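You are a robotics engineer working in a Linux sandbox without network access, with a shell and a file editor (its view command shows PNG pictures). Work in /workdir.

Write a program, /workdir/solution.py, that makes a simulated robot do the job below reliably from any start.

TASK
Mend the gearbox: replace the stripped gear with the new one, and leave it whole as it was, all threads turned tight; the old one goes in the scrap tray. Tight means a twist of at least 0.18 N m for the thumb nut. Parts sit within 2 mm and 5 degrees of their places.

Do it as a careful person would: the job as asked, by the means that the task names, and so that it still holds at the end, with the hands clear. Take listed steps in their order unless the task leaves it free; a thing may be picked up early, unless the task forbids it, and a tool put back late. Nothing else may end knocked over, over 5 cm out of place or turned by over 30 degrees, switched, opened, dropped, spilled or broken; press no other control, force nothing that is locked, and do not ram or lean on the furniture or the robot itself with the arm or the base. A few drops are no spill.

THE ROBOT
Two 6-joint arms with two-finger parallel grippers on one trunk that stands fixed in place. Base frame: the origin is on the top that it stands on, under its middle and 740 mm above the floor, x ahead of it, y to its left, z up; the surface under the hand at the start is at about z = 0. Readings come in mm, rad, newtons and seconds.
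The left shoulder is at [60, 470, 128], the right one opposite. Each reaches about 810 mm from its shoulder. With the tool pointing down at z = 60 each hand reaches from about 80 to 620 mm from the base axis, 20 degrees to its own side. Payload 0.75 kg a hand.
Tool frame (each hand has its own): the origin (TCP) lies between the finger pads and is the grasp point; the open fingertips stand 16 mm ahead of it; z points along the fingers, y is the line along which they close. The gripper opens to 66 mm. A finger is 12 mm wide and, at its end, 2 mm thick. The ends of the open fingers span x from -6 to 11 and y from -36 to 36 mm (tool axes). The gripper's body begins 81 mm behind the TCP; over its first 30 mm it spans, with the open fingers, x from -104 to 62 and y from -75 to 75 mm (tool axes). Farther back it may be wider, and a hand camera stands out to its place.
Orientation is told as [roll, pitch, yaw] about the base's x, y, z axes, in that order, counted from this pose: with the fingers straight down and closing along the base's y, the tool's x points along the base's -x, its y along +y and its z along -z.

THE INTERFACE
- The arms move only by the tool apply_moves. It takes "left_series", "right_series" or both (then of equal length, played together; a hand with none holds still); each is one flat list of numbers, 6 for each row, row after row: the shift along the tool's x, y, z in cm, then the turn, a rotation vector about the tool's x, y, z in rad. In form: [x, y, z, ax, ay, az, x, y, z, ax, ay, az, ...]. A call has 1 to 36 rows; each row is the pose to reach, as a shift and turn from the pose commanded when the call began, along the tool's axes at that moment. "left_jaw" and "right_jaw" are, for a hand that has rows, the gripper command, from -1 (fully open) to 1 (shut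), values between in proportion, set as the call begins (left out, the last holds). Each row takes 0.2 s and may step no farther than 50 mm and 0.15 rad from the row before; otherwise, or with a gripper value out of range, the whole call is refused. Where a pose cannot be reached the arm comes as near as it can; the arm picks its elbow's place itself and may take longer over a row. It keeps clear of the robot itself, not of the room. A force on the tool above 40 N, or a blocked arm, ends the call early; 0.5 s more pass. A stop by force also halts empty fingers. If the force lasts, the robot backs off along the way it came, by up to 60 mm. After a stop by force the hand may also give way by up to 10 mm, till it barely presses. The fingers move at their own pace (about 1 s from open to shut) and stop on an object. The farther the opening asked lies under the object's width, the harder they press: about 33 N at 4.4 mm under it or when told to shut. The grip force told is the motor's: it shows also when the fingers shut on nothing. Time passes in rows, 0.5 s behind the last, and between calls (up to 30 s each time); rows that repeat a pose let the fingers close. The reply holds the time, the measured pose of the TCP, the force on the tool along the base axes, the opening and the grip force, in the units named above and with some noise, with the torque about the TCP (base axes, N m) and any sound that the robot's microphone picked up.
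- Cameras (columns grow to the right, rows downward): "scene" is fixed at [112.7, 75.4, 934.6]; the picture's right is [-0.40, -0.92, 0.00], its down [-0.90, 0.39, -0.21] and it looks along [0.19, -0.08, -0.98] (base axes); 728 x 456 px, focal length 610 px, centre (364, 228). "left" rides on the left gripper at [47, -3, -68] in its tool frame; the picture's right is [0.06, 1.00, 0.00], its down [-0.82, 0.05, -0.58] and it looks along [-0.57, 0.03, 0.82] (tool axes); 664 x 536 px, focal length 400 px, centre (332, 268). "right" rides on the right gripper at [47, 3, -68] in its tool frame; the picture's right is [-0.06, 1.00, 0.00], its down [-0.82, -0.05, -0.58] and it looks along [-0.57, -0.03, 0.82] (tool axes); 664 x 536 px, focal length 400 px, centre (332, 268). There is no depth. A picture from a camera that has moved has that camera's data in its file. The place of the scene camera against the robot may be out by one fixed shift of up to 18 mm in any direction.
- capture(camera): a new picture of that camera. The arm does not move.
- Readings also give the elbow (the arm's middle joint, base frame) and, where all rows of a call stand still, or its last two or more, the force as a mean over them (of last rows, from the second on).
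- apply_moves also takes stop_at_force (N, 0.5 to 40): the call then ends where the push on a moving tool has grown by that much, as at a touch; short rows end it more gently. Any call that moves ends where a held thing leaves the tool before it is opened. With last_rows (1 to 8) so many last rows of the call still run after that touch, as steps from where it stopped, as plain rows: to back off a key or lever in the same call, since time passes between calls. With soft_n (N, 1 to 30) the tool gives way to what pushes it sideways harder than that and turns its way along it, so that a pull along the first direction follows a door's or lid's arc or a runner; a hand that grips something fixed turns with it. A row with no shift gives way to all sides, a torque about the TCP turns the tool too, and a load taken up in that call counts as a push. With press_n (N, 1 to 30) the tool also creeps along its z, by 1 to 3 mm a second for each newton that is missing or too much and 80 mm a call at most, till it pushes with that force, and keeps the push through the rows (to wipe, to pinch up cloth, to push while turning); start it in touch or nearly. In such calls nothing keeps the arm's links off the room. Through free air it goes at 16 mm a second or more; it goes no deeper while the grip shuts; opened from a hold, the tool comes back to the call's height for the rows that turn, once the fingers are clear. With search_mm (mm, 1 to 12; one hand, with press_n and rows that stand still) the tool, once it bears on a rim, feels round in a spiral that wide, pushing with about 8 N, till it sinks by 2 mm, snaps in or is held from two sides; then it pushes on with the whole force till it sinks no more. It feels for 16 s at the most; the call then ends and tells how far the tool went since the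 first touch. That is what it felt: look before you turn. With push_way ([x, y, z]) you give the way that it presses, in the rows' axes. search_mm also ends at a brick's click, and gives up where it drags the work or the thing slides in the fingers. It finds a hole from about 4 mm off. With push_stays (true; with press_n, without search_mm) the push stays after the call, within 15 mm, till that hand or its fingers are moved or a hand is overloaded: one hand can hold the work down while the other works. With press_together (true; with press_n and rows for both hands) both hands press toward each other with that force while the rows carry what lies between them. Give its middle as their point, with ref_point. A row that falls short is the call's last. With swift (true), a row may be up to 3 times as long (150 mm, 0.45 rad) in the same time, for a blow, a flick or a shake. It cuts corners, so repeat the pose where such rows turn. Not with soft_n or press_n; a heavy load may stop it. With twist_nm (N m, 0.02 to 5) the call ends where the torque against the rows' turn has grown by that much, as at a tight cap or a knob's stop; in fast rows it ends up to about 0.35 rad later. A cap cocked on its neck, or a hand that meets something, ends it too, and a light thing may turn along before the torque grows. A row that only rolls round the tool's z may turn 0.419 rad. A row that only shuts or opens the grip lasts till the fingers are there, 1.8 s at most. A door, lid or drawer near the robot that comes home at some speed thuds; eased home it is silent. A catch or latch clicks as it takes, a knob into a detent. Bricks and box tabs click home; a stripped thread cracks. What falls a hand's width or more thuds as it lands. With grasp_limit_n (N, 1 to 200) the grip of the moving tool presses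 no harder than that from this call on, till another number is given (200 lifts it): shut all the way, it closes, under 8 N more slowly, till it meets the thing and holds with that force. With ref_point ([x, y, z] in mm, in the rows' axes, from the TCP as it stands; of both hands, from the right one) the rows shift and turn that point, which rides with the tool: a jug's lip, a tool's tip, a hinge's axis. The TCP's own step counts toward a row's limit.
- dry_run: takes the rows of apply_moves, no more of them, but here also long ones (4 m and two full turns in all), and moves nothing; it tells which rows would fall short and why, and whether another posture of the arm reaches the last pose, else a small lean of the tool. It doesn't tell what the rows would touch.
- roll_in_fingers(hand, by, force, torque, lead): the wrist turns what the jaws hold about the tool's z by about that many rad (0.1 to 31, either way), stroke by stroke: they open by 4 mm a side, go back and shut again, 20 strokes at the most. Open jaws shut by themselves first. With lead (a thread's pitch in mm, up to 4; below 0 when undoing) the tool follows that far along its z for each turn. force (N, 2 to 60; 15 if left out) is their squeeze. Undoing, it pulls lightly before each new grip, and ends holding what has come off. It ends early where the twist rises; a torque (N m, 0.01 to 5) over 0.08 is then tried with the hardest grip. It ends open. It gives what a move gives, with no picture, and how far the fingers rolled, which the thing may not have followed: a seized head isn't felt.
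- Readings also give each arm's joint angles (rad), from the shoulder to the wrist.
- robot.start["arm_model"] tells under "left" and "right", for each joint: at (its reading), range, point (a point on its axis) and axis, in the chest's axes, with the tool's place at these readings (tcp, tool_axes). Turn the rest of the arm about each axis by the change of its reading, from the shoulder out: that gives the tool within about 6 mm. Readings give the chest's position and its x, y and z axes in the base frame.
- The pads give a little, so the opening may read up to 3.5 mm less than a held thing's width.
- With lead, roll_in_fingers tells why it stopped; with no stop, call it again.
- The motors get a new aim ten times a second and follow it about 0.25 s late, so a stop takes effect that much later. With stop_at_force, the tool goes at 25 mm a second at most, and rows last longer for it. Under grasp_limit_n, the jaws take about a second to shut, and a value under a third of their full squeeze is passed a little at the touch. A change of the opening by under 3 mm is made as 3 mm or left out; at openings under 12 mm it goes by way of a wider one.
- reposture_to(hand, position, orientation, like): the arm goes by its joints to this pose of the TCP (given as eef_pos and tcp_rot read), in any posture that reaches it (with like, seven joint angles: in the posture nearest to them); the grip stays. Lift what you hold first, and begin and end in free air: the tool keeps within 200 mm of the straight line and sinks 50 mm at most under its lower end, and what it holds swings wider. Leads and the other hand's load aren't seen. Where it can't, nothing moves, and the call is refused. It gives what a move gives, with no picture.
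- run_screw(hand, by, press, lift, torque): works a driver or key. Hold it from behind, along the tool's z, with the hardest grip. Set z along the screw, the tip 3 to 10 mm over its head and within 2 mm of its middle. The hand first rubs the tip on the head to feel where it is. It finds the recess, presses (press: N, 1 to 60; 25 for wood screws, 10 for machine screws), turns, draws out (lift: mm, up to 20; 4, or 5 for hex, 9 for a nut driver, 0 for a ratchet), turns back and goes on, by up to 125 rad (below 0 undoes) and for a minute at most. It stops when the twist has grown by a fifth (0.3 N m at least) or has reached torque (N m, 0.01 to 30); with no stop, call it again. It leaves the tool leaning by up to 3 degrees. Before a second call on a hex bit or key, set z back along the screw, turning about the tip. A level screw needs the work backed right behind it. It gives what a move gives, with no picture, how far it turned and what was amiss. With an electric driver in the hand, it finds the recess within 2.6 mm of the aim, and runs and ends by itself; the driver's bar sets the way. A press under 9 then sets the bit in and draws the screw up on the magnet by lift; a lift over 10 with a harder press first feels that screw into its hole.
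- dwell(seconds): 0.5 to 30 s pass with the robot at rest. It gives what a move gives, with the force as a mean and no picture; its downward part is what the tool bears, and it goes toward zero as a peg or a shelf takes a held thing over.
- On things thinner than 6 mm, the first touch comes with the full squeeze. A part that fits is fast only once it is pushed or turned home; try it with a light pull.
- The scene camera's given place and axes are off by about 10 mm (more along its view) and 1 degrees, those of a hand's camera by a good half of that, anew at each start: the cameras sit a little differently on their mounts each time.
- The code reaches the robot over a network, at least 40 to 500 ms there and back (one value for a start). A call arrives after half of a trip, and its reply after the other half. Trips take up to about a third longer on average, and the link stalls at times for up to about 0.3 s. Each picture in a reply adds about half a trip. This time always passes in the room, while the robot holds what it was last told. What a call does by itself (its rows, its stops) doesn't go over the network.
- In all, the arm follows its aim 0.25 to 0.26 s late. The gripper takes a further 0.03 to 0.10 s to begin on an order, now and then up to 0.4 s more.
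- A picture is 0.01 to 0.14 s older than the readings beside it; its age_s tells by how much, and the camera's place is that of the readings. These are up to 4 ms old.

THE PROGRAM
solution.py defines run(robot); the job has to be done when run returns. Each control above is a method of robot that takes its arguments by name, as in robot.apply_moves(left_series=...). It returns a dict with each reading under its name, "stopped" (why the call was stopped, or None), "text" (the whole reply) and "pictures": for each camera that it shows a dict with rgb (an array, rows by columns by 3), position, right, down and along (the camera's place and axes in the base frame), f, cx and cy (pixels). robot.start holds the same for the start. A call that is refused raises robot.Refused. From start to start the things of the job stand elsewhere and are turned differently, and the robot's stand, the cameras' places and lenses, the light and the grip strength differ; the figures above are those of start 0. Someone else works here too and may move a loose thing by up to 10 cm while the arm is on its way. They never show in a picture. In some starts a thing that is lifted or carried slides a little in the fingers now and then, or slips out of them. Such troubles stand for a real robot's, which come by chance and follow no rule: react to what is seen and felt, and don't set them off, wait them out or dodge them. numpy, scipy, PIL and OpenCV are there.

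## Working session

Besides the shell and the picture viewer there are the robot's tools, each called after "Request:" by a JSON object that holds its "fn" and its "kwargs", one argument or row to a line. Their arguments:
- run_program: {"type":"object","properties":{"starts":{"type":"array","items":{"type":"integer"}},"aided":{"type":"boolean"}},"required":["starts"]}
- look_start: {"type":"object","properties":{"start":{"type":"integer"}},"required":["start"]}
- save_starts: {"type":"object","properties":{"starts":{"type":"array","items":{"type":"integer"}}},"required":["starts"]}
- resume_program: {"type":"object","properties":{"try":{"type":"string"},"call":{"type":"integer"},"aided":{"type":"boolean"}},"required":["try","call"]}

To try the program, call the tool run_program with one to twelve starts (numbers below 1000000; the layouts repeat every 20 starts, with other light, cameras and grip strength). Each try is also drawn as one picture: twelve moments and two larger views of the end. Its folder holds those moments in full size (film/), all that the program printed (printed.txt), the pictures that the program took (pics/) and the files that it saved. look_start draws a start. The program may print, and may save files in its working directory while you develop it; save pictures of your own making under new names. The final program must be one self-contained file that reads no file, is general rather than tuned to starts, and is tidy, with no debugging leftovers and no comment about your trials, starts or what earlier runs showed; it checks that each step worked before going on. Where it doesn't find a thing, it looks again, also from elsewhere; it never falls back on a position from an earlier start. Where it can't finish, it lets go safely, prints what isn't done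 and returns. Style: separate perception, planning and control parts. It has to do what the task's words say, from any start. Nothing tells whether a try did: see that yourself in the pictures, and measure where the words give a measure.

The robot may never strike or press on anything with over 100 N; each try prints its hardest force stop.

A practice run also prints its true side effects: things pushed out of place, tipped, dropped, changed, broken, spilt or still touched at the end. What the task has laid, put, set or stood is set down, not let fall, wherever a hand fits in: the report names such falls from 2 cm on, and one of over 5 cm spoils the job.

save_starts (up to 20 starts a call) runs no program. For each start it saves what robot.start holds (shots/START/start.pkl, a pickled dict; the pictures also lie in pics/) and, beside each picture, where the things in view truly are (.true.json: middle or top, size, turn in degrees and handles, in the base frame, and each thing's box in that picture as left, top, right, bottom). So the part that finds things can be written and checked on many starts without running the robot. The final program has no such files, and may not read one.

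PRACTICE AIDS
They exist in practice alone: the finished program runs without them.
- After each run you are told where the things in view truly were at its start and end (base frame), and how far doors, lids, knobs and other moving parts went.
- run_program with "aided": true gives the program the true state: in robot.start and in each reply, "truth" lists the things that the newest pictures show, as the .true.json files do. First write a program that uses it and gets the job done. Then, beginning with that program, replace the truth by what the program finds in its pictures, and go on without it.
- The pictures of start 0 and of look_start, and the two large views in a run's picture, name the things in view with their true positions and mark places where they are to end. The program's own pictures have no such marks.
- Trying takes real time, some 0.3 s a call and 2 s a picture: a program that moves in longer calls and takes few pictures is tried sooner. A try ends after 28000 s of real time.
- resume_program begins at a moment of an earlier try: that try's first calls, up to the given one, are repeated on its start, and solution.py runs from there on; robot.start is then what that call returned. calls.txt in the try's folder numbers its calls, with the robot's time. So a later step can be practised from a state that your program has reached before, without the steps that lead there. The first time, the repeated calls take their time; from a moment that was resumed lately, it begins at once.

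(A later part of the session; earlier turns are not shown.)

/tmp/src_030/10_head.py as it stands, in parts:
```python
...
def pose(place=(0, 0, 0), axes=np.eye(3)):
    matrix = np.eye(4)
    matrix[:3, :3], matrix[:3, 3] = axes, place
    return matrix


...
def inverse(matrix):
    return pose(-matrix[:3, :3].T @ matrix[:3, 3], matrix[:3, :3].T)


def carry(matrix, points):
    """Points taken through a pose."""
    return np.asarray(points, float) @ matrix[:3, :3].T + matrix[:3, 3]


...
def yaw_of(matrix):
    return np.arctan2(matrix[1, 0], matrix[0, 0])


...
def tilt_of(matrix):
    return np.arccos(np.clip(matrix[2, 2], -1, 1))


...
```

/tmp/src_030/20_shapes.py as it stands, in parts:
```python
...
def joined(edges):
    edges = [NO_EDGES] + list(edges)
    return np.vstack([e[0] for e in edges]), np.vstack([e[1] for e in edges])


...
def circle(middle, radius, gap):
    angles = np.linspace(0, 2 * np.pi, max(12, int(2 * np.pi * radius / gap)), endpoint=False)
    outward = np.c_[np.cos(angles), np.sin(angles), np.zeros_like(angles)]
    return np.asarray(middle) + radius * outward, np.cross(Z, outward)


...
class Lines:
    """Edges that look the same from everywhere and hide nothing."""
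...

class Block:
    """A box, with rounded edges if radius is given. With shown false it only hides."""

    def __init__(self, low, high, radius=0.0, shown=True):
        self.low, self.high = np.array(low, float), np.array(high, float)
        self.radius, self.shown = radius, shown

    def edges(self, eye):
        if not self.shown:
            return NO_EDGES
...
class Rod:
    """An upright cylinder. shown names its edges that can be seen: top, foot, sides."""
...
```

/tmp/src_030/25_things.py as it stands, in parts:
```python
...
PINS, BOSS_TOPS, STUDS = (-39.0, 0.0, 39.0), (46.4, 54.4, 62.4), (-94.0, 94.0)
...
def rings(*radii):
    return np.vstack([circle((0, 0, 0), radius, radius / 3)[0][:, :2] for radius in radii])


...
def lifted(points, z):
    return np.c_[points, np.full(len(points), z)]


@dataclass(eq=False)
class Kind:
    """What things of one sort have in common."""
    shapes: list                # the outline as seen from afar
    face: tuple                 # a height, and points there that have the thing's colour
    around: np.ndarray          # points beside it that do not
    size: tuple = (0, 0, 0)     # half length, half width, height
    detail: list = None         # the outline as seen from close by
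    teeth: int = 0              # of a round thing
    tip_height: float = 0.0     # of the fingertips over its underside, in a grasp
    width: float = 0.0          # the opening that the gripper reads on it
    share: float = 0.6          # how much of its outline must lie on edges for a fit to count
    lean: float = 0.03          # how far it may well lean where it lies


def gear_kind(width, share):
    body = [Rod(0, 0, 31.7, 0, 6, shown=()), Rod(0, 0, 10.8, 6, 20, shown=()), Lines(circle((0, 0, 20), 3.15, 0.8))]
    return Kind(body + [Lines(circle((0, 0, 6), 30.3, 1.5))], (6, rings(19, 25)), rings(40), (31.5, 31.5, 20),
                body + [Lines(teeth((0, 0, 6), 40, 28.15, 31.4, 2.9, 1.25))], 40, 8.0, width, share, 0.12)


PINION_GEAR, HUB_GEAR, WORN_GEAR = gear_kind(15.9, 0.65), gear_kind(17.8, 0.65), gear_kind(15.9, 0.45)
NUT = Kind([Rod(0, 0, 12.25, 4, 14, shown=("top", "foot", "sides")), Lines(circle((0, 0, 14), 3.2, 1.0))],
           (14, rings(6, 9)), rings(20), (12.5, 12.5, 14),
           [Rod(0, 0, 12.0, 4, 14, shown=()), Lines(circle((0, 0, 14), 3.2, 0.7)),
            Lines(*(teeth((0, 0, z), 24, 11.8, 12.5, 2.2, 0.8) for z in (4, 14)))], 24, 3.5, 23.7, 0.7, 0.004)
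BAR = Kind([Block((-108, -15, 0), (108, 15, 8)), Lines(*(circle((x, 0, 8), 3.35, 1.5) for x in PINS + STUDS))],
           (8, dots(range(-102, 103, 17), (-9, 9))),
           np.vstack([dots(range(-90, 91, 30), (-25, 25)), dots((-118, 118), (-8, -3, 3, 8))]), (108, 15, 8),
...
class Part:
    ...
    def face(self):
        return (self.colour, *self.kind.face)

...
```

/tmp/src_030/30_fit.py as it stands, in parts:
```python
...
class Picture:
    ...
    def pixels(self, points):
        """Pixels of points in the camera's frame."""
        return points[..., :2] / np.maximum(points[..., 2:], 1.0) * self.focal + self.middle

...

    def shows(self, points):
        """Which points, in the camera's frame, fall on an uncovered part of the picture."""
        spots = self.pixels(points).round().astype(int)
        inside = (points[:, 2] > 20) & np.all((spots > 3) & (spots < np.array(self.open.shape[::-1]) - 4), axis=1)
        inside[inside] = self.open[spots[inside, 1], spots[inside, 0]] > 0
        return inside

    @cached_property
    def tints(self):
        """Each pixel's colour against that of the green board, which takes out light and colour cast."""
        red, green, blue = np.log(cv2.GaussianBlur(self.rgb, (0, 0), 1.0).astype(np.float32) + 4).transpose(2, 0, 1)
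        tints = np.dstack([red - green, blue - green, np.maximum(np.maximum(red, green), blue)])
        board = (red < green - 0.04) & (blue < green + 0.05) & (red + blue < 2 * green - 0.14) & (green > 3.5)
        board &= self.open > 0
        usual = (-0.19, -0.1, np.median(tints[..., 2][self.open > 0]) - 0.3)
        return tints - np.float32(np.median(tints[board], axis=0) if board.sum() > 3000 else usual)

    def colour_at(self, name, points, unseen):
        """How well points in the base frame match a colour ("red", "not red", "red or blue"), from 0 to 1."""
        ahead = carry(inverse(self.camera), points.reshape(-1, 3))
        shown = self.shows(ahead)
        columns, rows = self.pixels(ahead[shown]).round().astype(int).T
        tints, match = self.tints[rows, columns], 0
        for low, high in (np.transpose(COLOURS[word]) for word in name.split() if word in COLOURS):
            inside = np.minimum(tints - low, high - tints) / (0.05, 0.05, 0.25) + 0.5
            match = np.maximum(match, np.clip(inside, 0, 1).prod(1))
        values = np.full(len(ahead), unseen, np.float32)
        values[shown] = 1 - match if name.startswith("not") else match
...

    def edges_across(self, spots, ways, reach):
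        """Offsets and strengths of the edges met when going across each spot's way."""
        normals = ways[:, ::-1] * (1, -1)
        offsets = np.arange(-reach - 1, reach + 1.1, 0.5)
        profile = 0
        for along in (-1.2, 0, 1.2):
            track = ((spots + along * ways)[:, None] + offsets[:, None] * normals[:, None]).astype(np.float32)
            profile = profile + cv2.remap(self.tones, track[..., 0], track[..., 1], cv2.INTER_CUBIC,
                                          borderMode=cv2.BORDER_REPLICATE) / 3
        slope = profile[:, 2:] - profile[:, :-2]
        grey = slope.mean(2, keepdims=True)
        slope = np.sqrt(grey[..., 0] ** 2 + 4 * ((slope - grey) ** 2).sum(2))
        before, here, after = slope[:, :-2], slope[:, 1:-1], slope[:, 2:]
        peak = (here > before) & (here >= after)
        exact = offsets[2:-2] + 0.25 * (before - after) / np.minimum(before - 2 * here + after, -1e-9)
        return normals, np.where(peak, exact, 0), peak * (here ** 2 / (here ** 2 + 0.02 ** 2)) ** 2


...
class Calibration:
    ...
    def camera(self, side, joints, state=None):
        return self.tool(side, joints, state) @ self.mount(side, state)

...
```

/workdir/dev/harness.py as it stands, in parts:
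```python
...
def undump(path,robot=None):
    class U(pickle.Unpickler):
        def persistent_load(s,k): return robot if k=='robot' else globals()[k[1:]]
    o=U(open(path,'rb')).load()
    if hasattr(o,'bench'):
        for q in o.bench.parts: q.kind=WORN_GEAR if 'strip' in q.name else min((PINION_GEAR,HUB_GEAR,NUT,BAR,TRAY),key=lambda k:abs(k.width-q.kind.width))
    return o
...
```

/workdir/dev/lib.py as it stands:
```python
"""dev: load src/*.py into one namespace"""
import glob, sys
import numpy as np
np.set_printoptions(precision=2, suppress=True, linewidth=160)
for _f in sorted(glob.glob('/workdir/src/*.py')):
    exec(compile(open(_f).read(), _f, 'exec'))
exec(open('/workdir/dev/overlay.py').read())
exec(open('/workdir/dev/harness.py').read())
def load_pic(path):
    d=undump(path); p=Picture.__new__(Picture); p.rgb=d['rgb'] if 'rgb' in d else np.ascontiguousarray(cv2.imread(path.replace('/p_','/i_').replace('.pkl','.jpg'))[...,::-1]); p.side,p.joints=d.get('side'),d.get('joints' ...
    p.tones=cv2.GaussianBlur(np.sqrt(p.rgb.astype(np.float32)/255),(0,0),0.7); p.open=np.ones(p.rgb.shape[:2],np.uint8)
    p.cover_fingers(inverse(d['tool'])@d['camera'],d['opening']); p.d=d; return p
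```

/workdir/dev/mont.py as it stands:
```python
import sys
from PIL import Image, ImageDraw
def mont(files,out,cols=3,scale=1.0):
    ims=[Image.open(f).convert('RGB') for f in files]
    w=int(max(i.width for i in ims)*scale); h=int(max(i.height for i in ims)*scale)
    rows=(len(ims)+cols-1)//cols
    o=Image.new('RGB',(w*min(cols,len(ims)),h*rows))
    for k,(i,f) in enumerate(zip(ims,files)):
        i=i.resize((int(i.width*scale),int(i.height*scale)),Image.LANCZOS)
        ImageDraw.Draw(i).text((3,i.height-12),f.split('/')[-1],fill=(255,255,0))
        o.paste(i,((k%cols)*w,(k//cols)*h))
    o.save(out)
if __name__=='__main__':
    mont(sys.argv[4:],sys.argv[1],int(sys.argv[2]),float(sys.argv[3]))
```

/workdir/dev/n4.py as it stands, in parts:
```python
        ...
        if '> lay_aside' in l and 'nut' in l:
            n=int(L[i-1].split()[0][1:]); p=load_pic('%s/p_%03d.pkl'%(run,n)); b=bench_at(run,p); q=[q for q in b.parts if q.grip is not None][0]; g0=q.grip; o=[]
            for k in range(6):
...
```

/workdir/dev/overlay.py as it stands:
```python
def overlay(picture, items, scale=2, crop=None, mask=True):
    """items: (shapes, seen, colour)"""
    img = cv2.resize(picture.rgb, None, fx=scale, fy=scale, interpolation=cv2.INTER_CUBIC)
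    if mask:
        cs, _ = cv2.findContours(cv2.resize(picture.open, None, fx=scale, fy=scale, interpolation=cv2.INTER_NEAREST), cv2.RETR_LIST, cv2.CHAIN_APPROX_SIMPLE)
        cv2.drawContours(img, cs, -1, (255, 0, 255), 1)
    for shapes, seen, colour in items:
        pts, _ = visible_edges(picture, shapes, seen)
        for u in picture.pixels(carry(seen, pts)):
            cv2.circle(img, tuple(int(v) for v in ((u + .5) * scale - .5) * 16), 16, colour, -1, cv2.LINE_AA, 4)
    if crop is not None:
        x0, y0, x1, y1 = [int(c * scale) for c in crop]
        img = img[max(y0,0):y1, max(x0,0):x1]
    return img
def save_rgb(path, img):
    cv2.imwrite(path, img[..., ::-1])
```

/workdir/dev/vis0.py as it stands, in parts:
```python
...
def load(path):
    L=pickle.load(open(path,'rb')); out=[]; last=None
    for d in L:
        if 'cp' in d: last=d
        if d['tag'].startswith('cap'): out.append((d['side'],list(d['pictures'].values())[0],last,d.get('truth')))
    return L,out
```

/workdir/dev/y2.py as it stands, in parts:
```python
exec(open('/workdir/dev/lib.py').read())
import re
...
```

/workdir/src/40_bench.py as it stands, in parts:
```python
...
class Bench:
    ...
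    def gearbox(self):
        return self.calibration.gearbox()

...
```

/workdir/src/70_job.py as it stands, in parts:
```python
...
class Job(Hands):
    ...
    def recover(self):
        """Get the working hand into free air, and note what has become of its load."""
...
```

```bash
cd /workdir; grep -a "CASE\|OTHER" runs/031*/trace.txt | sed 's/runs.031_start//; s/.trace.txt:#[0-9]* t[0-9]*//; s/CASE//; s/array//; s/\.0//g; s/\.\([] ,]\)/\1/g; s/  */ /g; s/) \[\([0-9]*\),.*/) #\1/' | cut -c1-120
```

```text
113 left nut [-96 1 120] -> (([-125, 18, 17]), 180, [25, 25, 14]) #125
113 right nut [183 -56 124] -> (([-124, 19, 17]), 180, [25, 25, 14]) #227
113 bar [-194 1 118] -> (([-192, -1, 14]), 0, [216, 30, 8]) #256
113 bar [ 1 2 123] -> (([ 1, -3, 89]), 0, [216, 30, 8]) #287
113 bar [-216 -2 124] -> (([-214, -3, 14]), 0, [216, 30, 8]) #317
113 bar [ 1 0 124] -> (([ 1, -4, 89]), 0, [216, 30, 8]) #343
113 red gear [40 1 91] -> (([40, -3, 73]), 0, [60, 60, 20]) #388
113 red gear [ 38 1 119] -> (([41, -3, 73]), 0, [60, 60, 20]) #410
113 red gear [192 -51 30] -> (([194, -54, 20]), 0, [60, 60, 20]) #440
113 red gear [ 115 -143 23] -> (([ 118, -145, 10]), 0, [60, 60, 20]) #474
113 blue gear [ 0 -0 69] -> (([ 1, -3, 65]), 0, [60, 60, 20]) #498
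113 blue gear [-182 63 88] -> (([-181, 61, 20]), 0, [60, 60, 20]) #540
113 blue gear [-181 63 32] -> (([-180, 62, 20]), 0, [60, 60, 20]) #572
113 stripped gear [-21 -55 117] -> (([ -17, -121, 10]), 180, [60, 60, 20]) #597
113 new gear [-59 0 121] -> (([-62, 21, 61]), 10, [60, 60, 20]) #622
113 new gear [ -40 -154 123] -> (([ -54, -174, 10]), 0, [60, 60, 20]) #651
113 new gear [-38 2 122] -> (([-39, -2, 57]), 0, [60, 60, 20]) #677
114 left nut [-131 29 121] -> (([-198, 309, 7]), 180, [25, 25, 14]) #125
114 right nut [164 -76 121] -> (([165, -75, 17]), 0, [25, 25, 14]) #247
117 left nut [-94 -9 118] -> (([ -99, -141, 17]), 180, [25, 25, 14]) #135
117 right nut [184 1 125] -> (([181, -2, 17]), 0, [25, 25, 14]) #250
117 right nut [108 -1 123] -> (([194, -89, 7]), 0, [25, 25, 14]) #278
117 right nut [198 0 123] -> (([195, -2, 17]), 0, [25, 25, 14]) #307
117 right nut [155 1 121] -> (([151, -1, 17]), 0, [25, 25, 14]) #338
117 bar [-228 -78 89] -> (([-229, -85, 14]), 0, [216, 30, 8]) #367
117 bar [-70 -26 119] -> (([-83, -41, 50]), 0, [216, 30, 8]) #393
117 red gear [227 16 119] -> (([224, 16, 20]), 0, [60, 60, 20]) #425
117 red gear [ 40 -0 115] -> (([37, -2, 73]), 0, [60, 60, 20]) #453
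120 left nut [-193 10 121] -> (([-196, 10, 17]), 0, [25, 25, 14]) #141
120 left nut [-122 3 122] -> (([-137, 4, 17]), 180, [25, 25, 14]) #172
120 right nut [193 -53 34] -> (([189, -49, 17]), 0, [25, 25, 14]) #288
120 right nut [193 -54 99] -> (([190, -52, 17]), 0, [25, 25, 14]) #318
120 right nut [ 95 1 123] -> (([ 90, 3, 106]), 0, [25, 25, 14]) #344
121 left nut [-117 -3 119] -> (([-144, -14, 17]), 0, [25, 25, 14]) #123
121 left nut [-145 -13 72] -> (([-144, -18, 17]), 0, [25, 25, 14]) #152
121 left nut [-109 0 121] -> (([-127, -3, 17]), 180, [25, 25, 14]) #184
121 right nut [ 99 -2 122] -> (([-128, -3, 17]), 180, [25, 25, 14]) #308
121 bar [ 1 0 111] -> (([ 1, -1, 89]), 0, [216, 30, 8]) #332
121 bar [-118 -116 21] -> (([-116, -116, 4]), 0, [216, 30, 8]) #364
121 bar [-133 38 118] -> (([-120, 43, 63]), 41, [216, 30, 8]) #398
121 red gear [ 15 0 117] -> (([ 18, -2, 106]), 0, [60, 60, 20]) #424
121 red gear [ 30 2 117] -> (([55, 20, 76]), 59, [60, 60, 20]) #453
121 blue gear [-236 -1 124] -> (([-233, -3, 20]), 0, [60, 60, 20]) #477
121 blue gear [-180 -2 122] -> (([-179, -4, 24]), 9, [60, 60, 20]) #503
121 blue gear [-206 -1 124] -> (([-204, -3, 24]), 9, [60, 60, 20]) #532
121 blue gear [-238 -3 32] -> (([-235, -4, 20]), 0, [60, 60, 20]) #562
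121 stripped gear [-226 57 120] -> (([-226, 55, 29]), 20, [60, 60, 20]) #587
121 stripped gear [-40 -1 109] -> (([-41, -5, 101]), 28, [60, 60, 20]) #614
121 new gear [-251 64 122] -> (([-242, 67, 28]), 16, [60, 60, 20]) #642
121 new gear [-38 1 121] -> (([-37, -2, 77]), 0, [60, 60, 20]) #670
121 new gear [-275 71 124] -> (([-271, 70, 33]), 4, [60, 60, 20]) #699
121 new gear [-45 -1 123] -> (([-71, -27, 59]), 146, [60, 60, 20]) #724
124 left nut [-94 -0 116] -> (([-94, 2, 106]), 0, [25, 25, 14]) #117
126 left nut [-99 2 119] -> (([-184, -19, 23]), 90, [25, 25, 14]) #122
126 right nut [140 -74 120] -> (([140, -74, 17]), 0, [25, 25, 14]) #231
126 right nut [135 -64 120] -> (([131, -97, 17]), 180, [25, 25, 14]) #258
126 bar [-145 -97 20] -> (([-147, -99, 14]), 0, [216, 30, 8]) #288
126 bar [ -7 -99 123] -> (([ -8, -101, 14]), 0, [216, 30, 8]) #321
126 bar [ -11 -194 10] -> (([ -12, -194, 4]), 0, [216, 30, 8]) #356
126 bar [ 2 -0 122] -> (([-1, -1, 89]), 0, [216, 30, 8]) #382
126 red gear [ 39 0 122] -> (([39, -1, 73]), 0, [60, 60, 20]) #425
128 left nut [-109 7 118] -> (([-142, -111, 23]), 90, [25, 25, 14]) #125
128 right nut [ 96 -71 121] -> (([ 97, -64, 17]), 0, [25, 25, 14]) #249
128 OTHER the right nut has been moved
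128 right nut [ 38 -104 121] -> (([ 40, -99, 17]), 0, [25, 25, 14]) #287
128 right nut [ 100 -111 40] -> (([ 99, -105, 17]), 0, [25, 25, 14]) #318
128 bar [-146 -172 17] -> (([-146, -166, 4]), 0, [216, 30, 8]) #353
128 bar [-33 -34 125] -> (([-45, -78, 14]), 0, [216, 30, 8]) #387
128 OTHER the fingers did not get round the bar
128 OTHER the fingers did not get round the bar
128 red gear [-194 47 84] -> (([-193, 52, 20]), 0, [60, 60, 20]) #443
129 left nut [-94 -0 117] -> (([-91, 3, 106]), 0, [25, 25, 14]) #134
135 left nut [-80 -75 123] -> (([-76, -75, 17]), 0, [25, 25, 14]) #148
135 left nut [-95 0 121] -> (([-89, -2, 106]), 0, [25, 25, 14]) #173
```

```bash
cd /workdir
cat > dev/cases.py <<'E'
exec(open('/workdir/dev/lib.py').read())
CASES=[]
for run in sorted(glob.glob('/workdir/runs/031_*')):
    for c in undump(run+'/cases.pkl'): c['run']=run; c['id']='%s#%d'%(run[-3:],c['pics'][0]); CASES.append(c)
_B={}
def bench_at(run,p):
    if run not in _B: _B[run]=undump(run+'/bench.pkl')
    b=_B[run].bench; b.calibration=p.d['cal']
    for q,(nm,seated,place,grip,lost) in zip(b.parts,p.d['parts']): q.seated,q.place,q.grip,q.lost=seated,place,grip,lost
    return b
def pics(c): return [load_pic('%s/p_%03d.pkl'%(c['run'],n)) for n in c['pics']]
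def crop(p,point,half,size=300,img=None):
    u=p.pixels(carry(inverse(p.camera),np.array(point,float))); d=np.linalg.norm(p.camera[:3,3]-point); h=half*p.focal/d
    M=np.array([[size/2/h,0,size/2-u[0]*size/2/h],[0,size/2/h,size/2-u[1]*size/2/h]])
    return cv2.warpAffine(p.rgb if img is None else img,M,(size,size),flags=cv2.INTER_CUBIC)
def sheet(ims,cols,path):
    ims=list(ims)+[np.zeros_like(ims[0])]*(-len(ims)%cols); save_rgb(path,np.vstack([np.hstack(ims[i:i+cols]) for i in range(0,len(ims),cols)]))
def label(im,t): cv2.putText(im,t,(3,14),0,.45,(255,255,0),1,cv2.LINE_AA); return im
E
cat > /tmp/a.py <<'E'
exec(open('/workdir/dev/cases.py').read())
ims=[]
for c in CASES:
    if c['id'] in ('113#125','117#135','120#172','126#258','126#122','128#125','126#231','114#125'):
        for p in pics(c)[-2:]: ims.append(label(crop(p,c['truth']['centre'],32),c['id']+' %d'%c['truth']['tilt']))
sheet(ims,4,'/tmp/m.png')
E
python3 /tmp/a.py
```

```text
(no output)
```

View /tmp/m.png

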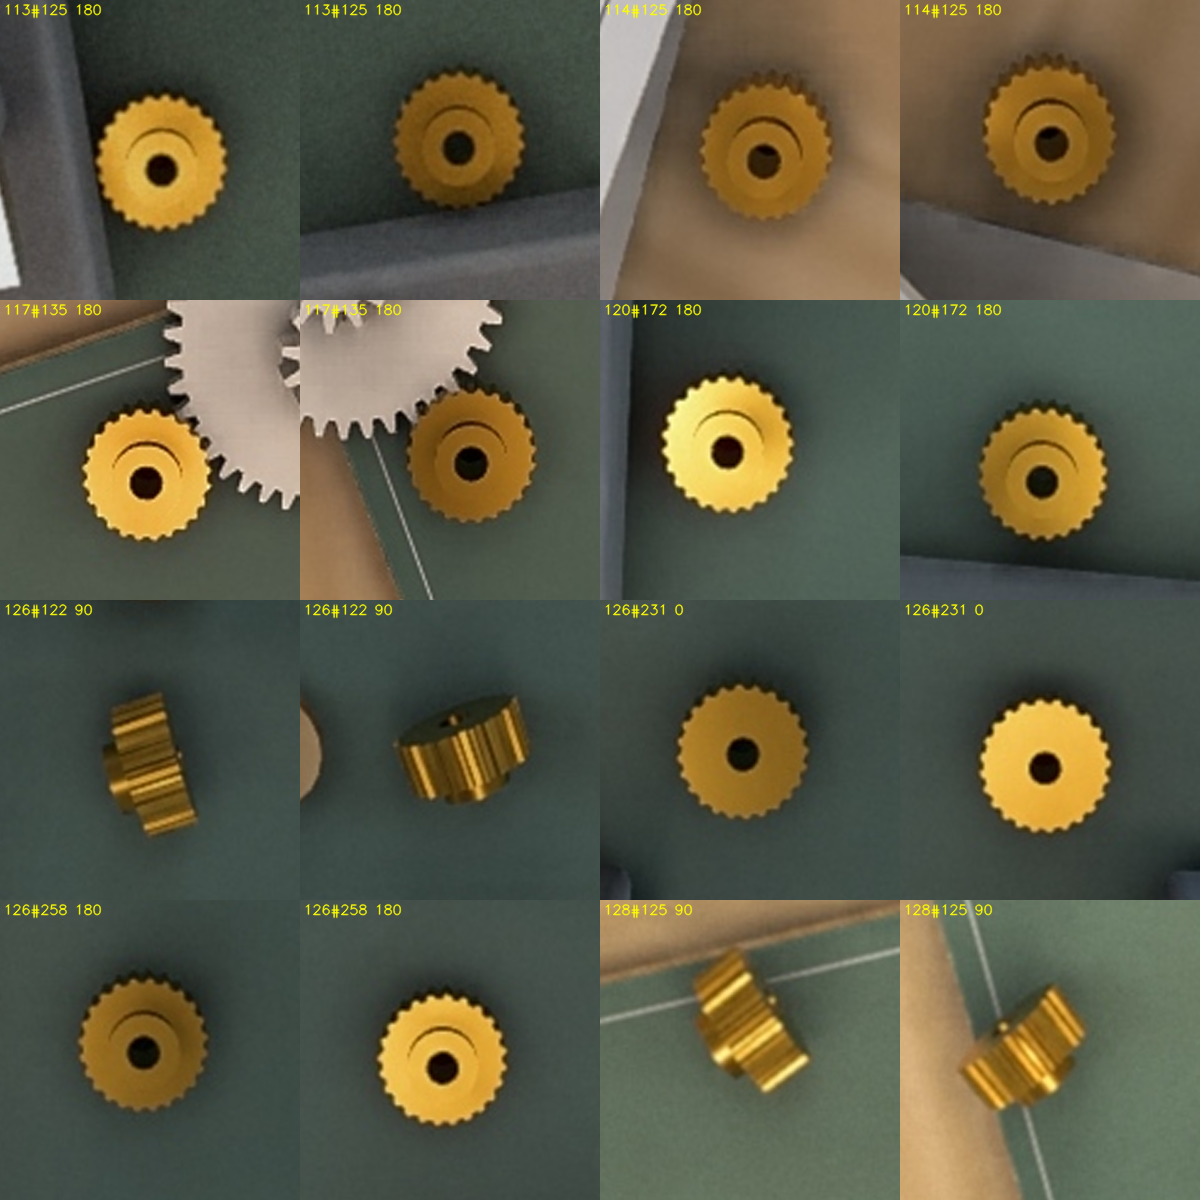

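```bash
cd /workdir; cat > /tmp/a.py <<'E'
exec(open('/workdir/dev/cases.py').read())
ims=[]
for c in CASES:
    if c['id'] in ('113#597','113#622','117#393','121#398','121#424','121#453','121#587','121#614','121#724','128#387'):
        P=pics(c)
        for p in (P[0],P[-1]): ims.append(label(crop(p,c['truth']['centre'],130 if c['part']=='bar' else 60,260),c['id']+' %d'%c['truth']['tilt']))
sheet(ims,4,'/tmp/m.png')
E
python3 /tmp/a.py; ls runs/031_start121/film | head -20; python3 -c "
import pickle;s=pickle.load(open('shots/0/start.pkl','rb'));print(s['arm_model']['left'])"
```

```text
00_0s.png
01_52s.png
02_112s.png
03_177s.png
04_250s.png
05_350s.png
06_486s.png
07_670s.png
08_882s.png
09_1102s.png
10_1299s.png
11_1467s.png
{'at': [0.88541, 0.18413, 0.0, 1.31057, 0.00087, 1.66801, 0.88], 'range': [[-3.05433, 3.05433], [-1.81514, 1.22173], [0.0, 0.0], [0.03491, 3.10669], [-3.05433, 3.05433], [-1.8326, 2.19911], [-3.05433, 3.05433]], 'point': [[60.0, 470.0, -48.0], [60.0, 470.0, 0.0], [60.0, 470.0, 0.0], [131.8, 382.1, 284.1], [258.1, 227.8, 299.2], [321.2, 150.6, 306.8], [319.7, 152.2, 202.1]], 'axis': [[0.0, 0.0, -1.0], [0.7741, 0.633, 0.0], [0.0, 0.0, 0.0], [0.7741, 0.633, 0.0], [-0.6312, 0.7719, -0.076], [0.7742, 0.633, -0.0008], [0.014, -0.0158, 0.9998]], 'slides': [False, False, False, False, False, False, False], 'tcp': [318.5, 153.7, 107.1], 'tool_axes': [[-0.9999, 0.0045, 0.0133], [0.0047, 0.9999, 0.0157], [-0.0132, 0.0158, -0.9998]]}
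```

View /tmp/m.png

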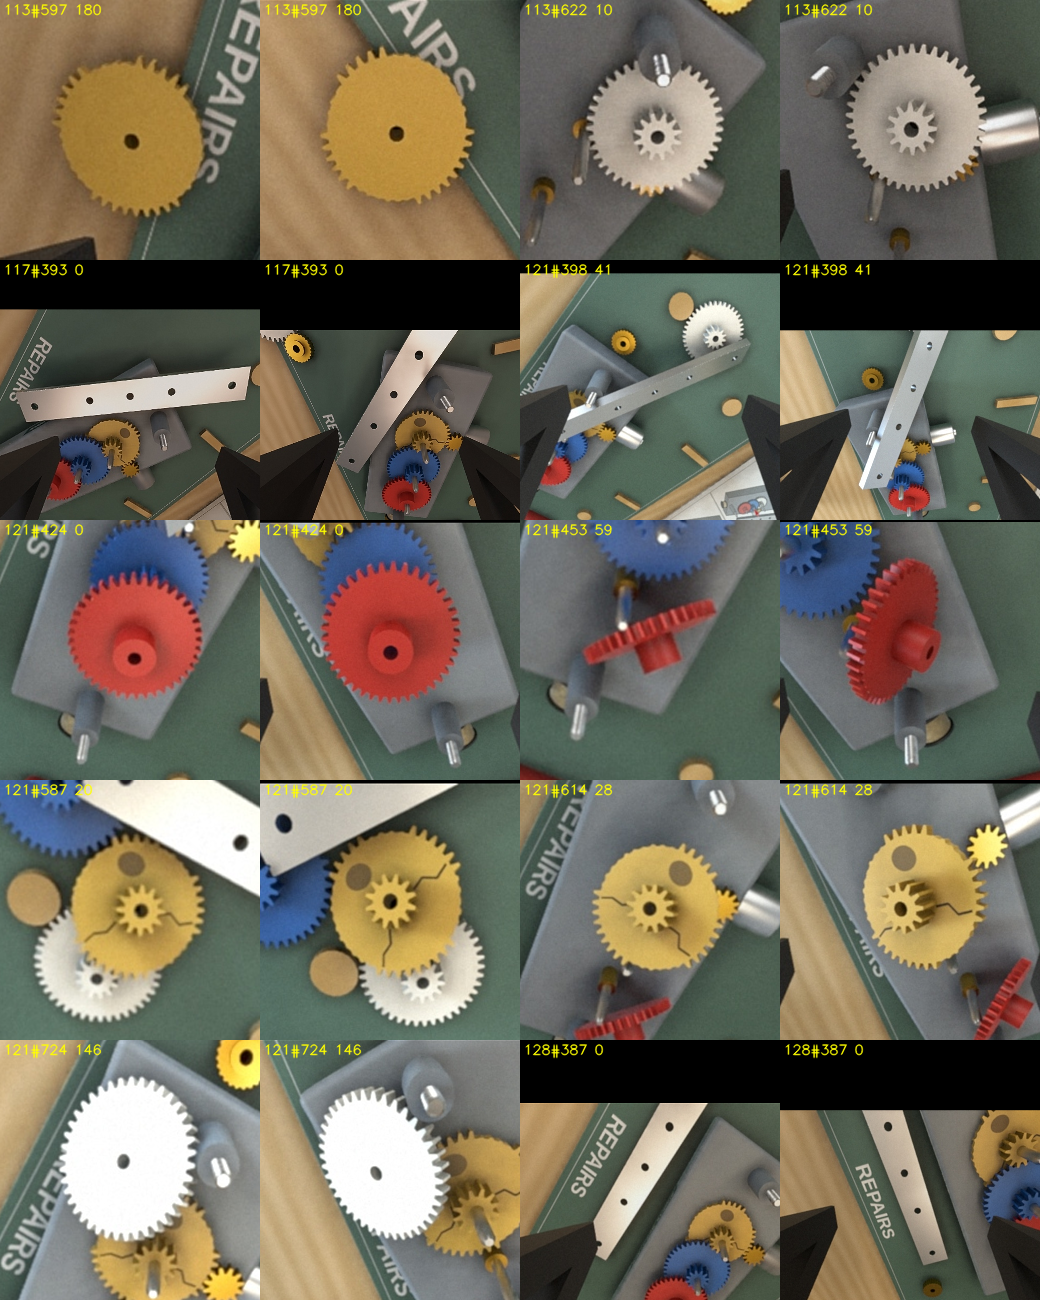

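```bash
cd /workdir; python3 dev/mont.py /tmp/m.png 2 0.8 runs/031_start121/film/0{3,4,6,7}*.png; python3 -c "
import cv2;print(cv2.imread('/tmp/m.png').shape)"
```

```text
(640, 1024, 3)
```

View /tmp/m.png

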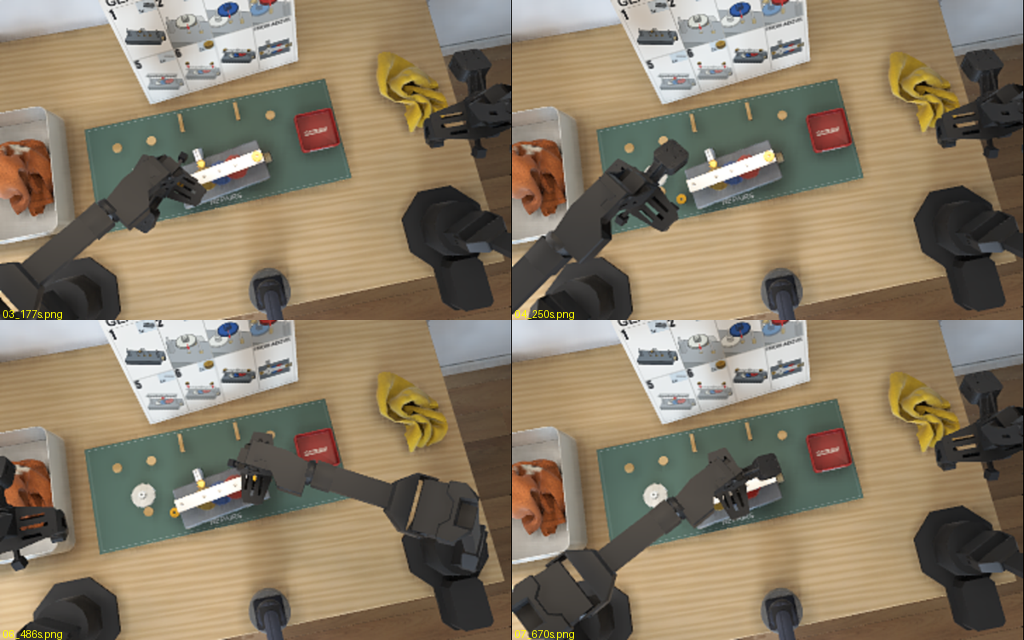

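```bash
cd /workdir
python3 - <<'E'
def sub(f,a,b,n=1):
    s=open('src/'+f).read(); assert s.count(a)>=1,(f,a); assert n!=1 or s.count(a)==1,(f,a,s.count(a)); open('src/'+f,'w').write(s.replace(a,b))
sub('25_things.py','''    lean: float = 0.03          # how far it may well lean where it lies

''','''    lean: float = 0.03          # how far it may well lean where it lies
    waist: float = 4.0          # the height of the middle of its broadest part

    @cached_property
    def wire(self):
        """Some sixty points on its edges all round, and their directions."""
        points, ways = joined(shape.edges(1000 * way) for shape in self.shapes for way in (Z, -Z))
        kept = np.unique(points.round(1), axis=0, return_index=True)[1]
        kept = np.sort(kept)[np.linspace(0, len(kept) - 1, 64).astype(int)]
        return points[kept], ways[kept]

''')
sub('25_things.py','''    body = [Rod(0, 0, 31.7, 0, 6, shown=()), Rod(0, 0, 10.8, 6, 20, shown=()), Lines(circle((0, 0, 20), 3.15, 0.8))]
    return Kind(body + [Lines(circle((0, 0, 6), 30.3, 1.5))], (6, rings(19, 25)), rings(40), (31.5, 31.5, 20),
                body + [Lines(teeth((0, 0, 6), 40, 28.15, 31.4, 2.9, 1.25))], 40, 8.0, width, share, 0.12)
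''','''    body = [Rod(0, 0, 31.7, 0, 6, shown=()), Rod(0, 0, 10.8, 6, 20, shown=()),
            Lines(*(circle((0, 0, z), 3.15, 0.8) for z in (0, 20)))]
    plain = Faces(*(Lines(circle((0, 0, z), 30.3, 1.5)) for z in (0, 6)), 3)
    toothed = Faces(*(Lines(teeth((0, 0, z), 40, 28.15, 31.4, 2.9, 1.25)) for z in (0, 6)), 3)
    return Kind(body + [plain], (6, rings(19, 25)), rings(40), (31.5, 31.5, 20), body + [toothed],
                teeth=40, tip_height=8.0, width=width, share=share, lean=0.12, waist=3.0)
''')
sub('25_things.py','''NUT = Kind([Rod(0, 0, 12.25, 4, 14, shown=("top", "foot", "sides")), Lines(circle((0, 0, 14), 3.2, 1.0))],
           (14, rings(6, 9)), rings(20), (12.5, 12.5, 14),
           [Rod(0, 0, 12.0, 4, 14, shown=()), Lines(circle((0, 0, 14), 3.2, 0.7)),
            Lines(*(teeth((0, 0, z), 24, 11.8, 12.5, 2.2, 0.8) for z in (4, 14)))], 24, 3.5, 23.7, 0.7, 0.004)
BAR = Kind([Block((-108, -15, 0), (108, 15, 8)), Lines(*(circle((x, 0, 8), 3.35, 1.5) for x in PINS + STUDS))],
''','''COLLAR = [Rod(0, 0, 6.3, 0, 4, shown=("top", "foot", "sides")), Lines(*(circle((0, 0, z), 3.2, 0.7) for z in (0, 14)))]
NUT = Kind(COLLAR + [Rod(0, 0, 12.25, 4, 14, shown=("top", "foot", "sides"))], (14, rings(6, 9)), rings(20),
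           (12.5, 12.5, 14),
           COLLAR + [Rod(0, 0, 12.0, 4, 14, shown=()), Lines(*(teeth((0, 0, z), 24, 11.8, 12.5, 2.2, 0.8) for z in (4, 14)))],
           teeth=24, tip_height=3.5, width=23.7, share=0.7, lean=0.004, waist=9.0)
BAR = Kind([Block((-108, -15, 0), (108, 15, 8)),
            Lines(*(circle((x, 0, z), 3.35, 1.5) for x in PINS + STUDS for z in (0, 8)))],
''')
sub('20_shapes.py','''class Block:
''','''class Faces(Lines):
    """The edges of the underside or those of the top, as the eye is below or above a height."""

    def __init__(self, under, over, height):
        self.under, self.over, self.height = under, over, height

    def edges(self, eye):
        return (self.over if eye[2] > self.height else self.under).edges(eye)


class Block:
''')
sub('30_fit.py','''    def edges_across(self''','''    @cached_property
    def edge_gaps(self):
        """For each of eight directions, how far each pixel is from an edge that runs that way."""
        smooth = cv2.GaussianBlur(self.tones, (0, 0), 1.0)
        slopes = np.array([cv2.Sobel(smooth, cv2.CV_32F, *order) for order in ((1, 0), (0, 1))])
        strongest = (slopes ** 2).sum(0).argmax(-1)
        across, down = np.take_along_axis(slopes, strongest[None, ..., None], -1)[..., 0]
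        edges = cv2.Canny(np.int16(1000 * across), np.int16(1000 * down), 45, 80, L2gradient=True) > 0
        way = np.arctan2(across, -down)
        return np.array([cv2.distanceTransform(np.uint8(~edges | (np.abs(np.sin(way - k * np.pi / 8)) > 0.4)),
                                               cv2.DIST_L2, 3) for k in range(8)])

    def edges_across(self''')
sub('30_fit.py','''@dataclass
class Fit:''','''def likeness(pictures, part, places, axes, width):
    """How well a part matches the pictures' edges and colours at each of many poses, given by its waist."""
    def placed(points):
        return places[:, None] + (points - part.kind.waist * Z) @ axes.transpose(0, 2, 1)

    points, ways = part.kind.wire
    outline, further = placed(points), placed(points + ways)
    inner, outer = (placed(lifted(flat, part.kind.waist)) for flat in (part.kind.face[1][::2], part.kind.around[::2]))
    total, weight = 0, 0.4
    for picture in pictures:
        back = inverse(picture.camera)
        ahead = carry(back, outline)
        shown = picture.shows(ahead.reshape(-1, 3)).reshape(ahead.shape[:2])
        spots = picture.pixels(ahead[shown])
        along = picture.pixels(carry(back, further[shown])) - spots
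        way = np.round(np.arctan2(along[:, 1], along[:, 0]) * 8 / np.pi).astype(int) % 8
        columns, rows = spots.round().astype(int).T
        near = np.zeros(shown.shape)
        near[shown] = np.exp(-(picture.edge_gaps[way, rows, columns] * ahead[shown, 2] / picture.focal / width) ** 2)
        colour = picture.colour_at(part.colour, inner, 0.5).mean(1)
        colour *= 1 - 0.6 * picture.colour_at(part.colour, outer, 0.5).mean(1)
        total, weight = total + near.mean(1) * colour, weight + shown.mean(1)
    return total / weight


def search_poses(pictures, part, places, axes, count=4):
    """Improve the best of many guessed poses by trial and error; give the best few that differ, with their scores."""
    random, reach = np.random.default_rng(len(pictures)), part.kind.size[0]
    swing = np.array([1 / part.kind.size[1], 1 / reach, 1 / reach])
    for width, kept, tries in ((6, 400, 12), (4, 200, 20), (3, 100, 30), (2, 60, 30), (1.5, 40, 30), (1.2, 40, 1)):
        scores = likeness(pictures, part, places, axes, width)
        family = len(scores) // min(len(scores), 2 * kept) if width == 6 else brood
        best = scores.reshape(-1, family).argmax(1) + family * np.arange(len(scores) // family)
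        best = best[np.argsort(-scores[best])[:kept]]
        brood, steps = tries, random.normal(size=(kept, tries, 6)) * width * random.random((kept, tries, 1))
        steps[:, 0] = 0
        steps = steps.reshape(-1, 6)
        places = np.repeat(places[best], tries, 0) + steps[:, :3] * (1, 1, 2)
        axes = np.repeat(axes[best], tries, 0) @ Rotation.from_rotvec(steps[:, 3:] * swing).as_matrix()
    found = []
    for place, turned, score in zip(places, axes, scores[best]):
        where = pose(place, turned) @ pose(-part.kind.waist * Z)
        if all(np.abs(carry(where, part.kind.wire[0]) - carry(other, part.kind.wire[0])).max() > 8 for other, _ in found):
            found.append((where, score))
    return found[:count]


@dataclass
class Fit:''')
E
cat > dev/z1.py <<'E'
exec(open('/workdir/dev/cases.py').read())
from multiprocessing import Pool
def guesses(b,pictures,part,near,reach,count=24000):
    random=np.random.default_rng(1)
    places=near[:3,3]*(1,1,0)+np.c_[random.normal(0,reach,(20*count,2))*random.random((20*count,1))**.5,random.uniform(2,112,20*count)]
    local=np.abs(carry(inverse(b.gearbox),places))[:,:2]
    places[np.any(local>np.array([113,52])+0.5*part.kind.size[0]+10,axis=1),2]*=0.35
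    m=np.array([p.colour_at(part.colour,places+(4,4,0),np.nan) for p in pictures]); seen=np.isfinite(m)
    w=np.nansum(m,0)/(seen.sum(0)+.3)
    places=places[random.choice(len(places),count,p=(w**3+1e-9)/(w**3+1e-9).sum())]
    if part.kind.teeth: rot=random.normal(size=(count,3))*(1,1,0)*random.random((count,1))
    else: rot=random.normal(size=(count,3))*(.9,.3,0)*random.random((count,1))
    axes=Rotation.from_euler('z',(yaw_of(near)+random.normal(0,.6,count)*random.random(count))[:,None]).as_matrix()@Rotation.from_rotvec(rot).as_matrix()
    return places,axes
def one(c):
    P=pics(c); b=bench_at(c['run'],P[0]); part=[q for q in b.parts if q.name==c['part']][0]; t0=time.time()
    F=search_poses(P[:3],part,*guesses(b,P[:3],part,c['drop'],90))
    t=c['truth']; o=''
    for w,s in F[:3]: o+=' | %.2f d%3.0f t%3.0f'%(s,np.linalg.norm(carry(w,part.kind.size[2]/2*Z)-t['centre']),np.degrees(tilt_of(w)))
    return '%s %-9s t%3d%s %.0fs'%(c['id'],c['part'][:9],t['tilt'],o,time.time()-t0)
if __name__=='__main__':
    cv2.setNumThreads(1)
    with Pool(4) as pool:
        for l in pool.imap(one,[c for c in CASES if len(sys.argv)<2 or any(a in c['id']+c['part'] for a in sys.argv[1:])]): print(l)
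E
nproc; OMP_NUM_THREADS=1 timeout 550 python3 dev/z1.py
```

```text
2
113#125 left nut  t180 | 0.41 d  2 t  9 | 0.40 d 10 t 12 | 0.40 d  8 t 17 23s
113#227 right nut t180 | 0.29 d504 t141 | 0.26 d512 t 38 | 0.25 d506 t 39 16s
113#256 bar       t  0 | 0.50 d  4 t 12 | 0.47 d  3 t  7 22s
113#287 bar       t  0 | 0.39 d  4 t  9 | 0.39 d  8 t  2 | 0.38 d  3 t  7 23s
113#317 bar       t  0 | 0.48 d  5 t  5 | 0.47 d  8 t  6 | 0.46 d  4 t 12 19s
113#343 bar       t  0 | 0.40 d  8 t  4 | 0.39 d  4 t  5 | 0.38 d  6 t 12 18s
113#388 red gear  t  0 | 0.41 d  3 t  3 | 0.41 d  6 t  2 | 0.41 d  1 t 11 22s
113#410 red gear  t  0 | 0.42 d  4 t  7 | 0.41 d  5 t  9 | 0.41 d  3 t  3 21s
113#440 red gear  t  0 | 0.43 d  5 t  2 | 0.42 d  5 t  3 | 0.42 d  5 t  3 19s
113#474 red gear  t  0 | 0.45 d  4 t  2 | 0.44 d  5 t  3 | 0.43 d  4 t  3 18s
113#498 blue gear t  0 | 0.44 d  2 t 12 | 0.44 d  3 t  7 | 0.43 d  4 t  8 16s
113#540 blue gear t  0 | 0.44 d 13 t167 | 0.43 d  3 t 11 | 0.43 d  2 t  8 16s
113#572 blue gear t  0 | 0.44 d  3 t  2 | 0.43 d  5 t  5 | 0.43 d  3 t  9 19s
113#597 stripped  t180 | 0.44 d 17 t  6 | 0.44 d 15 t  2 | 0.44 d 18 t  5 19s
113#622 new gear  t 10 | 0.33 d  4 t  8 | 0.32 d  5 t 22 | 0.32 d  9 t 23 21s
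113#651 new gear  t  0 | 0.38 d 15 t173 | 0.38 d  4 t  0 | 0.37 d  5 t 10 20s
113#677 new gear  t  0 | 0.33 d  4 t 14 | 0.33 d  4 t  4 | 0.33 d  5 t  4 22s
114#125 left nut  t180 | 0.37 d429 t 17 | 0.37 d430 t 77 | 0.36 d431 t 83 21s
114#247 right nut t  0 | 0.45 d  4 t 17 | 0.44 d  4 t 15 | 0.44 d  3 t 18 23s
117#135 left nut  t180 | 0.47 d  5 t172 | 0.46 d  3 t 11 | 0.45 d  3 t 22 21s
117#250 right nut t  0 | 0.45 d  2 t 17 | 0.44 d  2 t 15 | 0.41 d  3 t 11 23s
117#278 right nut t  0 | 0.43 d  9 t 22 | 0.41 d  7 t 23 | 0.41 d  3 t 20 17s
117#307 right nut t  0 | 0.46 d  2 t 18 | 0.45 d  1 t 17 | 0.45 d  2 t 15 23s
117#338 right nut t  0 | 0.44 d  3 t 16 | 0.43 d  3 t 16 | 0.43 d  3 t 14 23s
117#367 bar       t  0 | 0.50 d  7 t  9 | 0.50 d  7 t  8 | 0.47 d  8 t  4 22s
117#393 bar       t  0 | 0.43 d  7 t 10 | 0.39 d  9 t  2 | 0.37 d  5 t  5 22s
117#425 red gear  t  0 | 0.43 d  4 t  2 | 0.43 d  4 t  3 | 0.42 d  6 t  8 22s
117#453 red gear  t  0 | 0.42 d  4 t  3 | 0.41 d  4 t  3 | 0.41 d  3 t  2 22s
120#141 left nut  t  0 | 0.47 d  6 t 16 | 0.45 d  4 t 12 | 0.44 d  6 t 13 22s
120#172 left nut  t180 | 0.40 d  4 t  7 | 0.37 d  7 t 13 | 0.37 d  6 t 16 23s
120#288 right nut t  0 | 0.36 d  7 t 19 | 0.36 d  8 t 23 | 0.35 d  7 t 16 22s
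120#318 right nut t  0 | 0.35 d  8 t 23 | 0.34 d  7 t 18 | 0.33 d 12 t 26 21s
120#344 right nut t  0 | 0.47 d  5 t  5 | 0.45 d  5 t  1 | 0.45 d  5 t  5 19s
121#123 left nut  t  0 | 0.42 d  3 t 11 | 0.42 d  3 t 15 | 0.41 d  3 t  9 19s
121#152 left nut  t  0 | 0.41 d  5 t 17 | 0.39 d  3 t 16 | 0.38 d  5 t 11 18s
121#184 left nut  t180 | 0.49 d  3 t  7 | 0.48 d  3 t  5 | 0.47 d  3 t  8 18s
121#308 right nut t180 | 0.24 d110 t 62 | 0.23 d112 t 61 | 0.23 d100 t 57 17s
121#332 bar       t  0 | 0.40 d  3 t  1 | 0.37 d  8 t  2 | 0.36 d  5 t  9 19s
121#364 bar       t  0 | 0.46 d  8 t  7 | 0.44 d  4 t 16 | 0.43 d  4 t  3 19s
121#398 bar       t 41 | 0.27 d  4 t 42 | 0.25 d  8 t 30 | 0.22 d  4 t 18 18s
121#424 red gear  t  0 | 0.46 d  4 t  1 | 0.44 d  4 t  3 | 0.44 d  4 t  2 21s
121#453 red gear  t 59 | 0.39 d  3 t 57 | 0.37 d  3 t 58 | 0.35 d  2 t 55 21s
121#477 blue gear t  0 | 0.45 d  5 t  1 | 0.44 d  4 t  4 | 0.44 d  4 t  3 21s
121#503 blue gear t  9 | 0.43 d  4 t 10 | 0.42 d  5 t  6 | 0.42 d  4 t  7 20s
121#532 blue gear t  9 | 0.43 d  2 t 11 | 0.42 d  3 t  7 | 0.41 d  3 t  7 19s
121#562 blue gear t  0 | 0.44 d  3 t  1 | 0.43 d  3 t  2 | 0.43 d  2 t  4 18s
121#587 stripped  t 20 | 0.45 d  5 t 20 | 0.44 d  5 t 16 | 0.43 d 15 t171 18s
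121#614 stripped  t 28 | 0.31 d  3 t 40 | 0.30 d  5 t 14 | 0.30 d  3 t 21 18s
121#642 new gear  t 16 | 0.32 d  5 t 11 | 0.32 d  3 t 11 | 0.31 d  4 t 11 19s
121#670 new gear  t  0 | 0.38 d  5 t 14 | 0.37 d  6 t 10 | 0.37 d  5 t 13 18s
121#699 new gear  t  4 | 0.31 d  4 t  8 | 0.30 d  3 t 13 | 0.29 d  6 t  8 20s
121#724 new gear  t146 | 0.36 d 19 t 29 | 0.35 d 18 t 27 | 0.34 d 16 t 29 19s
124#117 left nut  t  0 | 0.44 d  2 t  7 | 0.43 d  2 t  0 | 0.42 d  1 t  6 18s
126#122 left nut  t 90 | 0.36 d  5 t 19 | 0.35 d  5 t 24 | 0.35 d  6 t 12 18s
126#231 right nut t  0 | 0.46 d  3 t 15 | 0.44 d  2 t 20 18s
126#258 right nut t180 | 0.52 d  2 t170 | 0.52 d  3 t  5 | 0.50 d  2 t  5 17s
126#288 bar       t  0 | 0.54 d  6 t 10 | 0.50 d  4 t  9 18s
126#321 bar       t  0 | 0.47 d  5 t 11 | 0.43 d  6 t  9 | 0.42 d  3 t  1 18s
126#356 bar       t  0 | 0.46 d  4 t  2 | 0.45 d  7 t  4 | 0.44 d  2 t 11 19s
126#382 bar       t  0 | 0.40 d  3 t 11 | 0.39 d  9 t  5 | 0.38 d  4 t 15 19s
126#425 red gear  t  0 | 0.42 d  2 t  3 | 0.42 d  3 t  4 | 0.41 d  2 t  1 21s
128#125 left nut  t 90 | 0.31 d 20 t 66 | 0.30 d  4 t 71 | 0.29 d 14 t 64 21s
128#249 right nut t  0 | 0.39 d  5 t  9 | 0.38 d  6 t  6 | 0.37 d  5 t  5 23s
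128#287 right nut t  0 | 0.36 d188 t 20 | 0.34 d 12 t 20 | 0.34 d  6 t 13 23s
128#318 right nut t  0 | 0.43 d  8 t 15 | 0.43 d  8 t 16 | 0.41 d  6 t  5 22s
128#353 bar       t  0 | 0.51 d  6 t 13 | 0.48 d  6 t  9 21s
128#387 bar       t  0 | 0.41 d  5 t  2 | 0.39 d  8 t  5 | 0.36 d  8 t  4 19s
128#443 red gear  t  0 | 0.45 d  6 t  5 | 0.45 d  6 t  2 | 0.45 d  6 t  2 20s
129#134 left nut  t  0 | 0.51 d  4 t  2 | 0.50 d  5 t  2 | 0.49 d  5 t  6 18s
135#148 left nut  t  0 | 0.47 d  4 t 18 | 0.47 d  4 t 13 | 0.47 d  7 t 15 16s
135#173 left nut  t  0 | 0.48 d  6 t  1 | 0.47 d  6 t  6 13s
```

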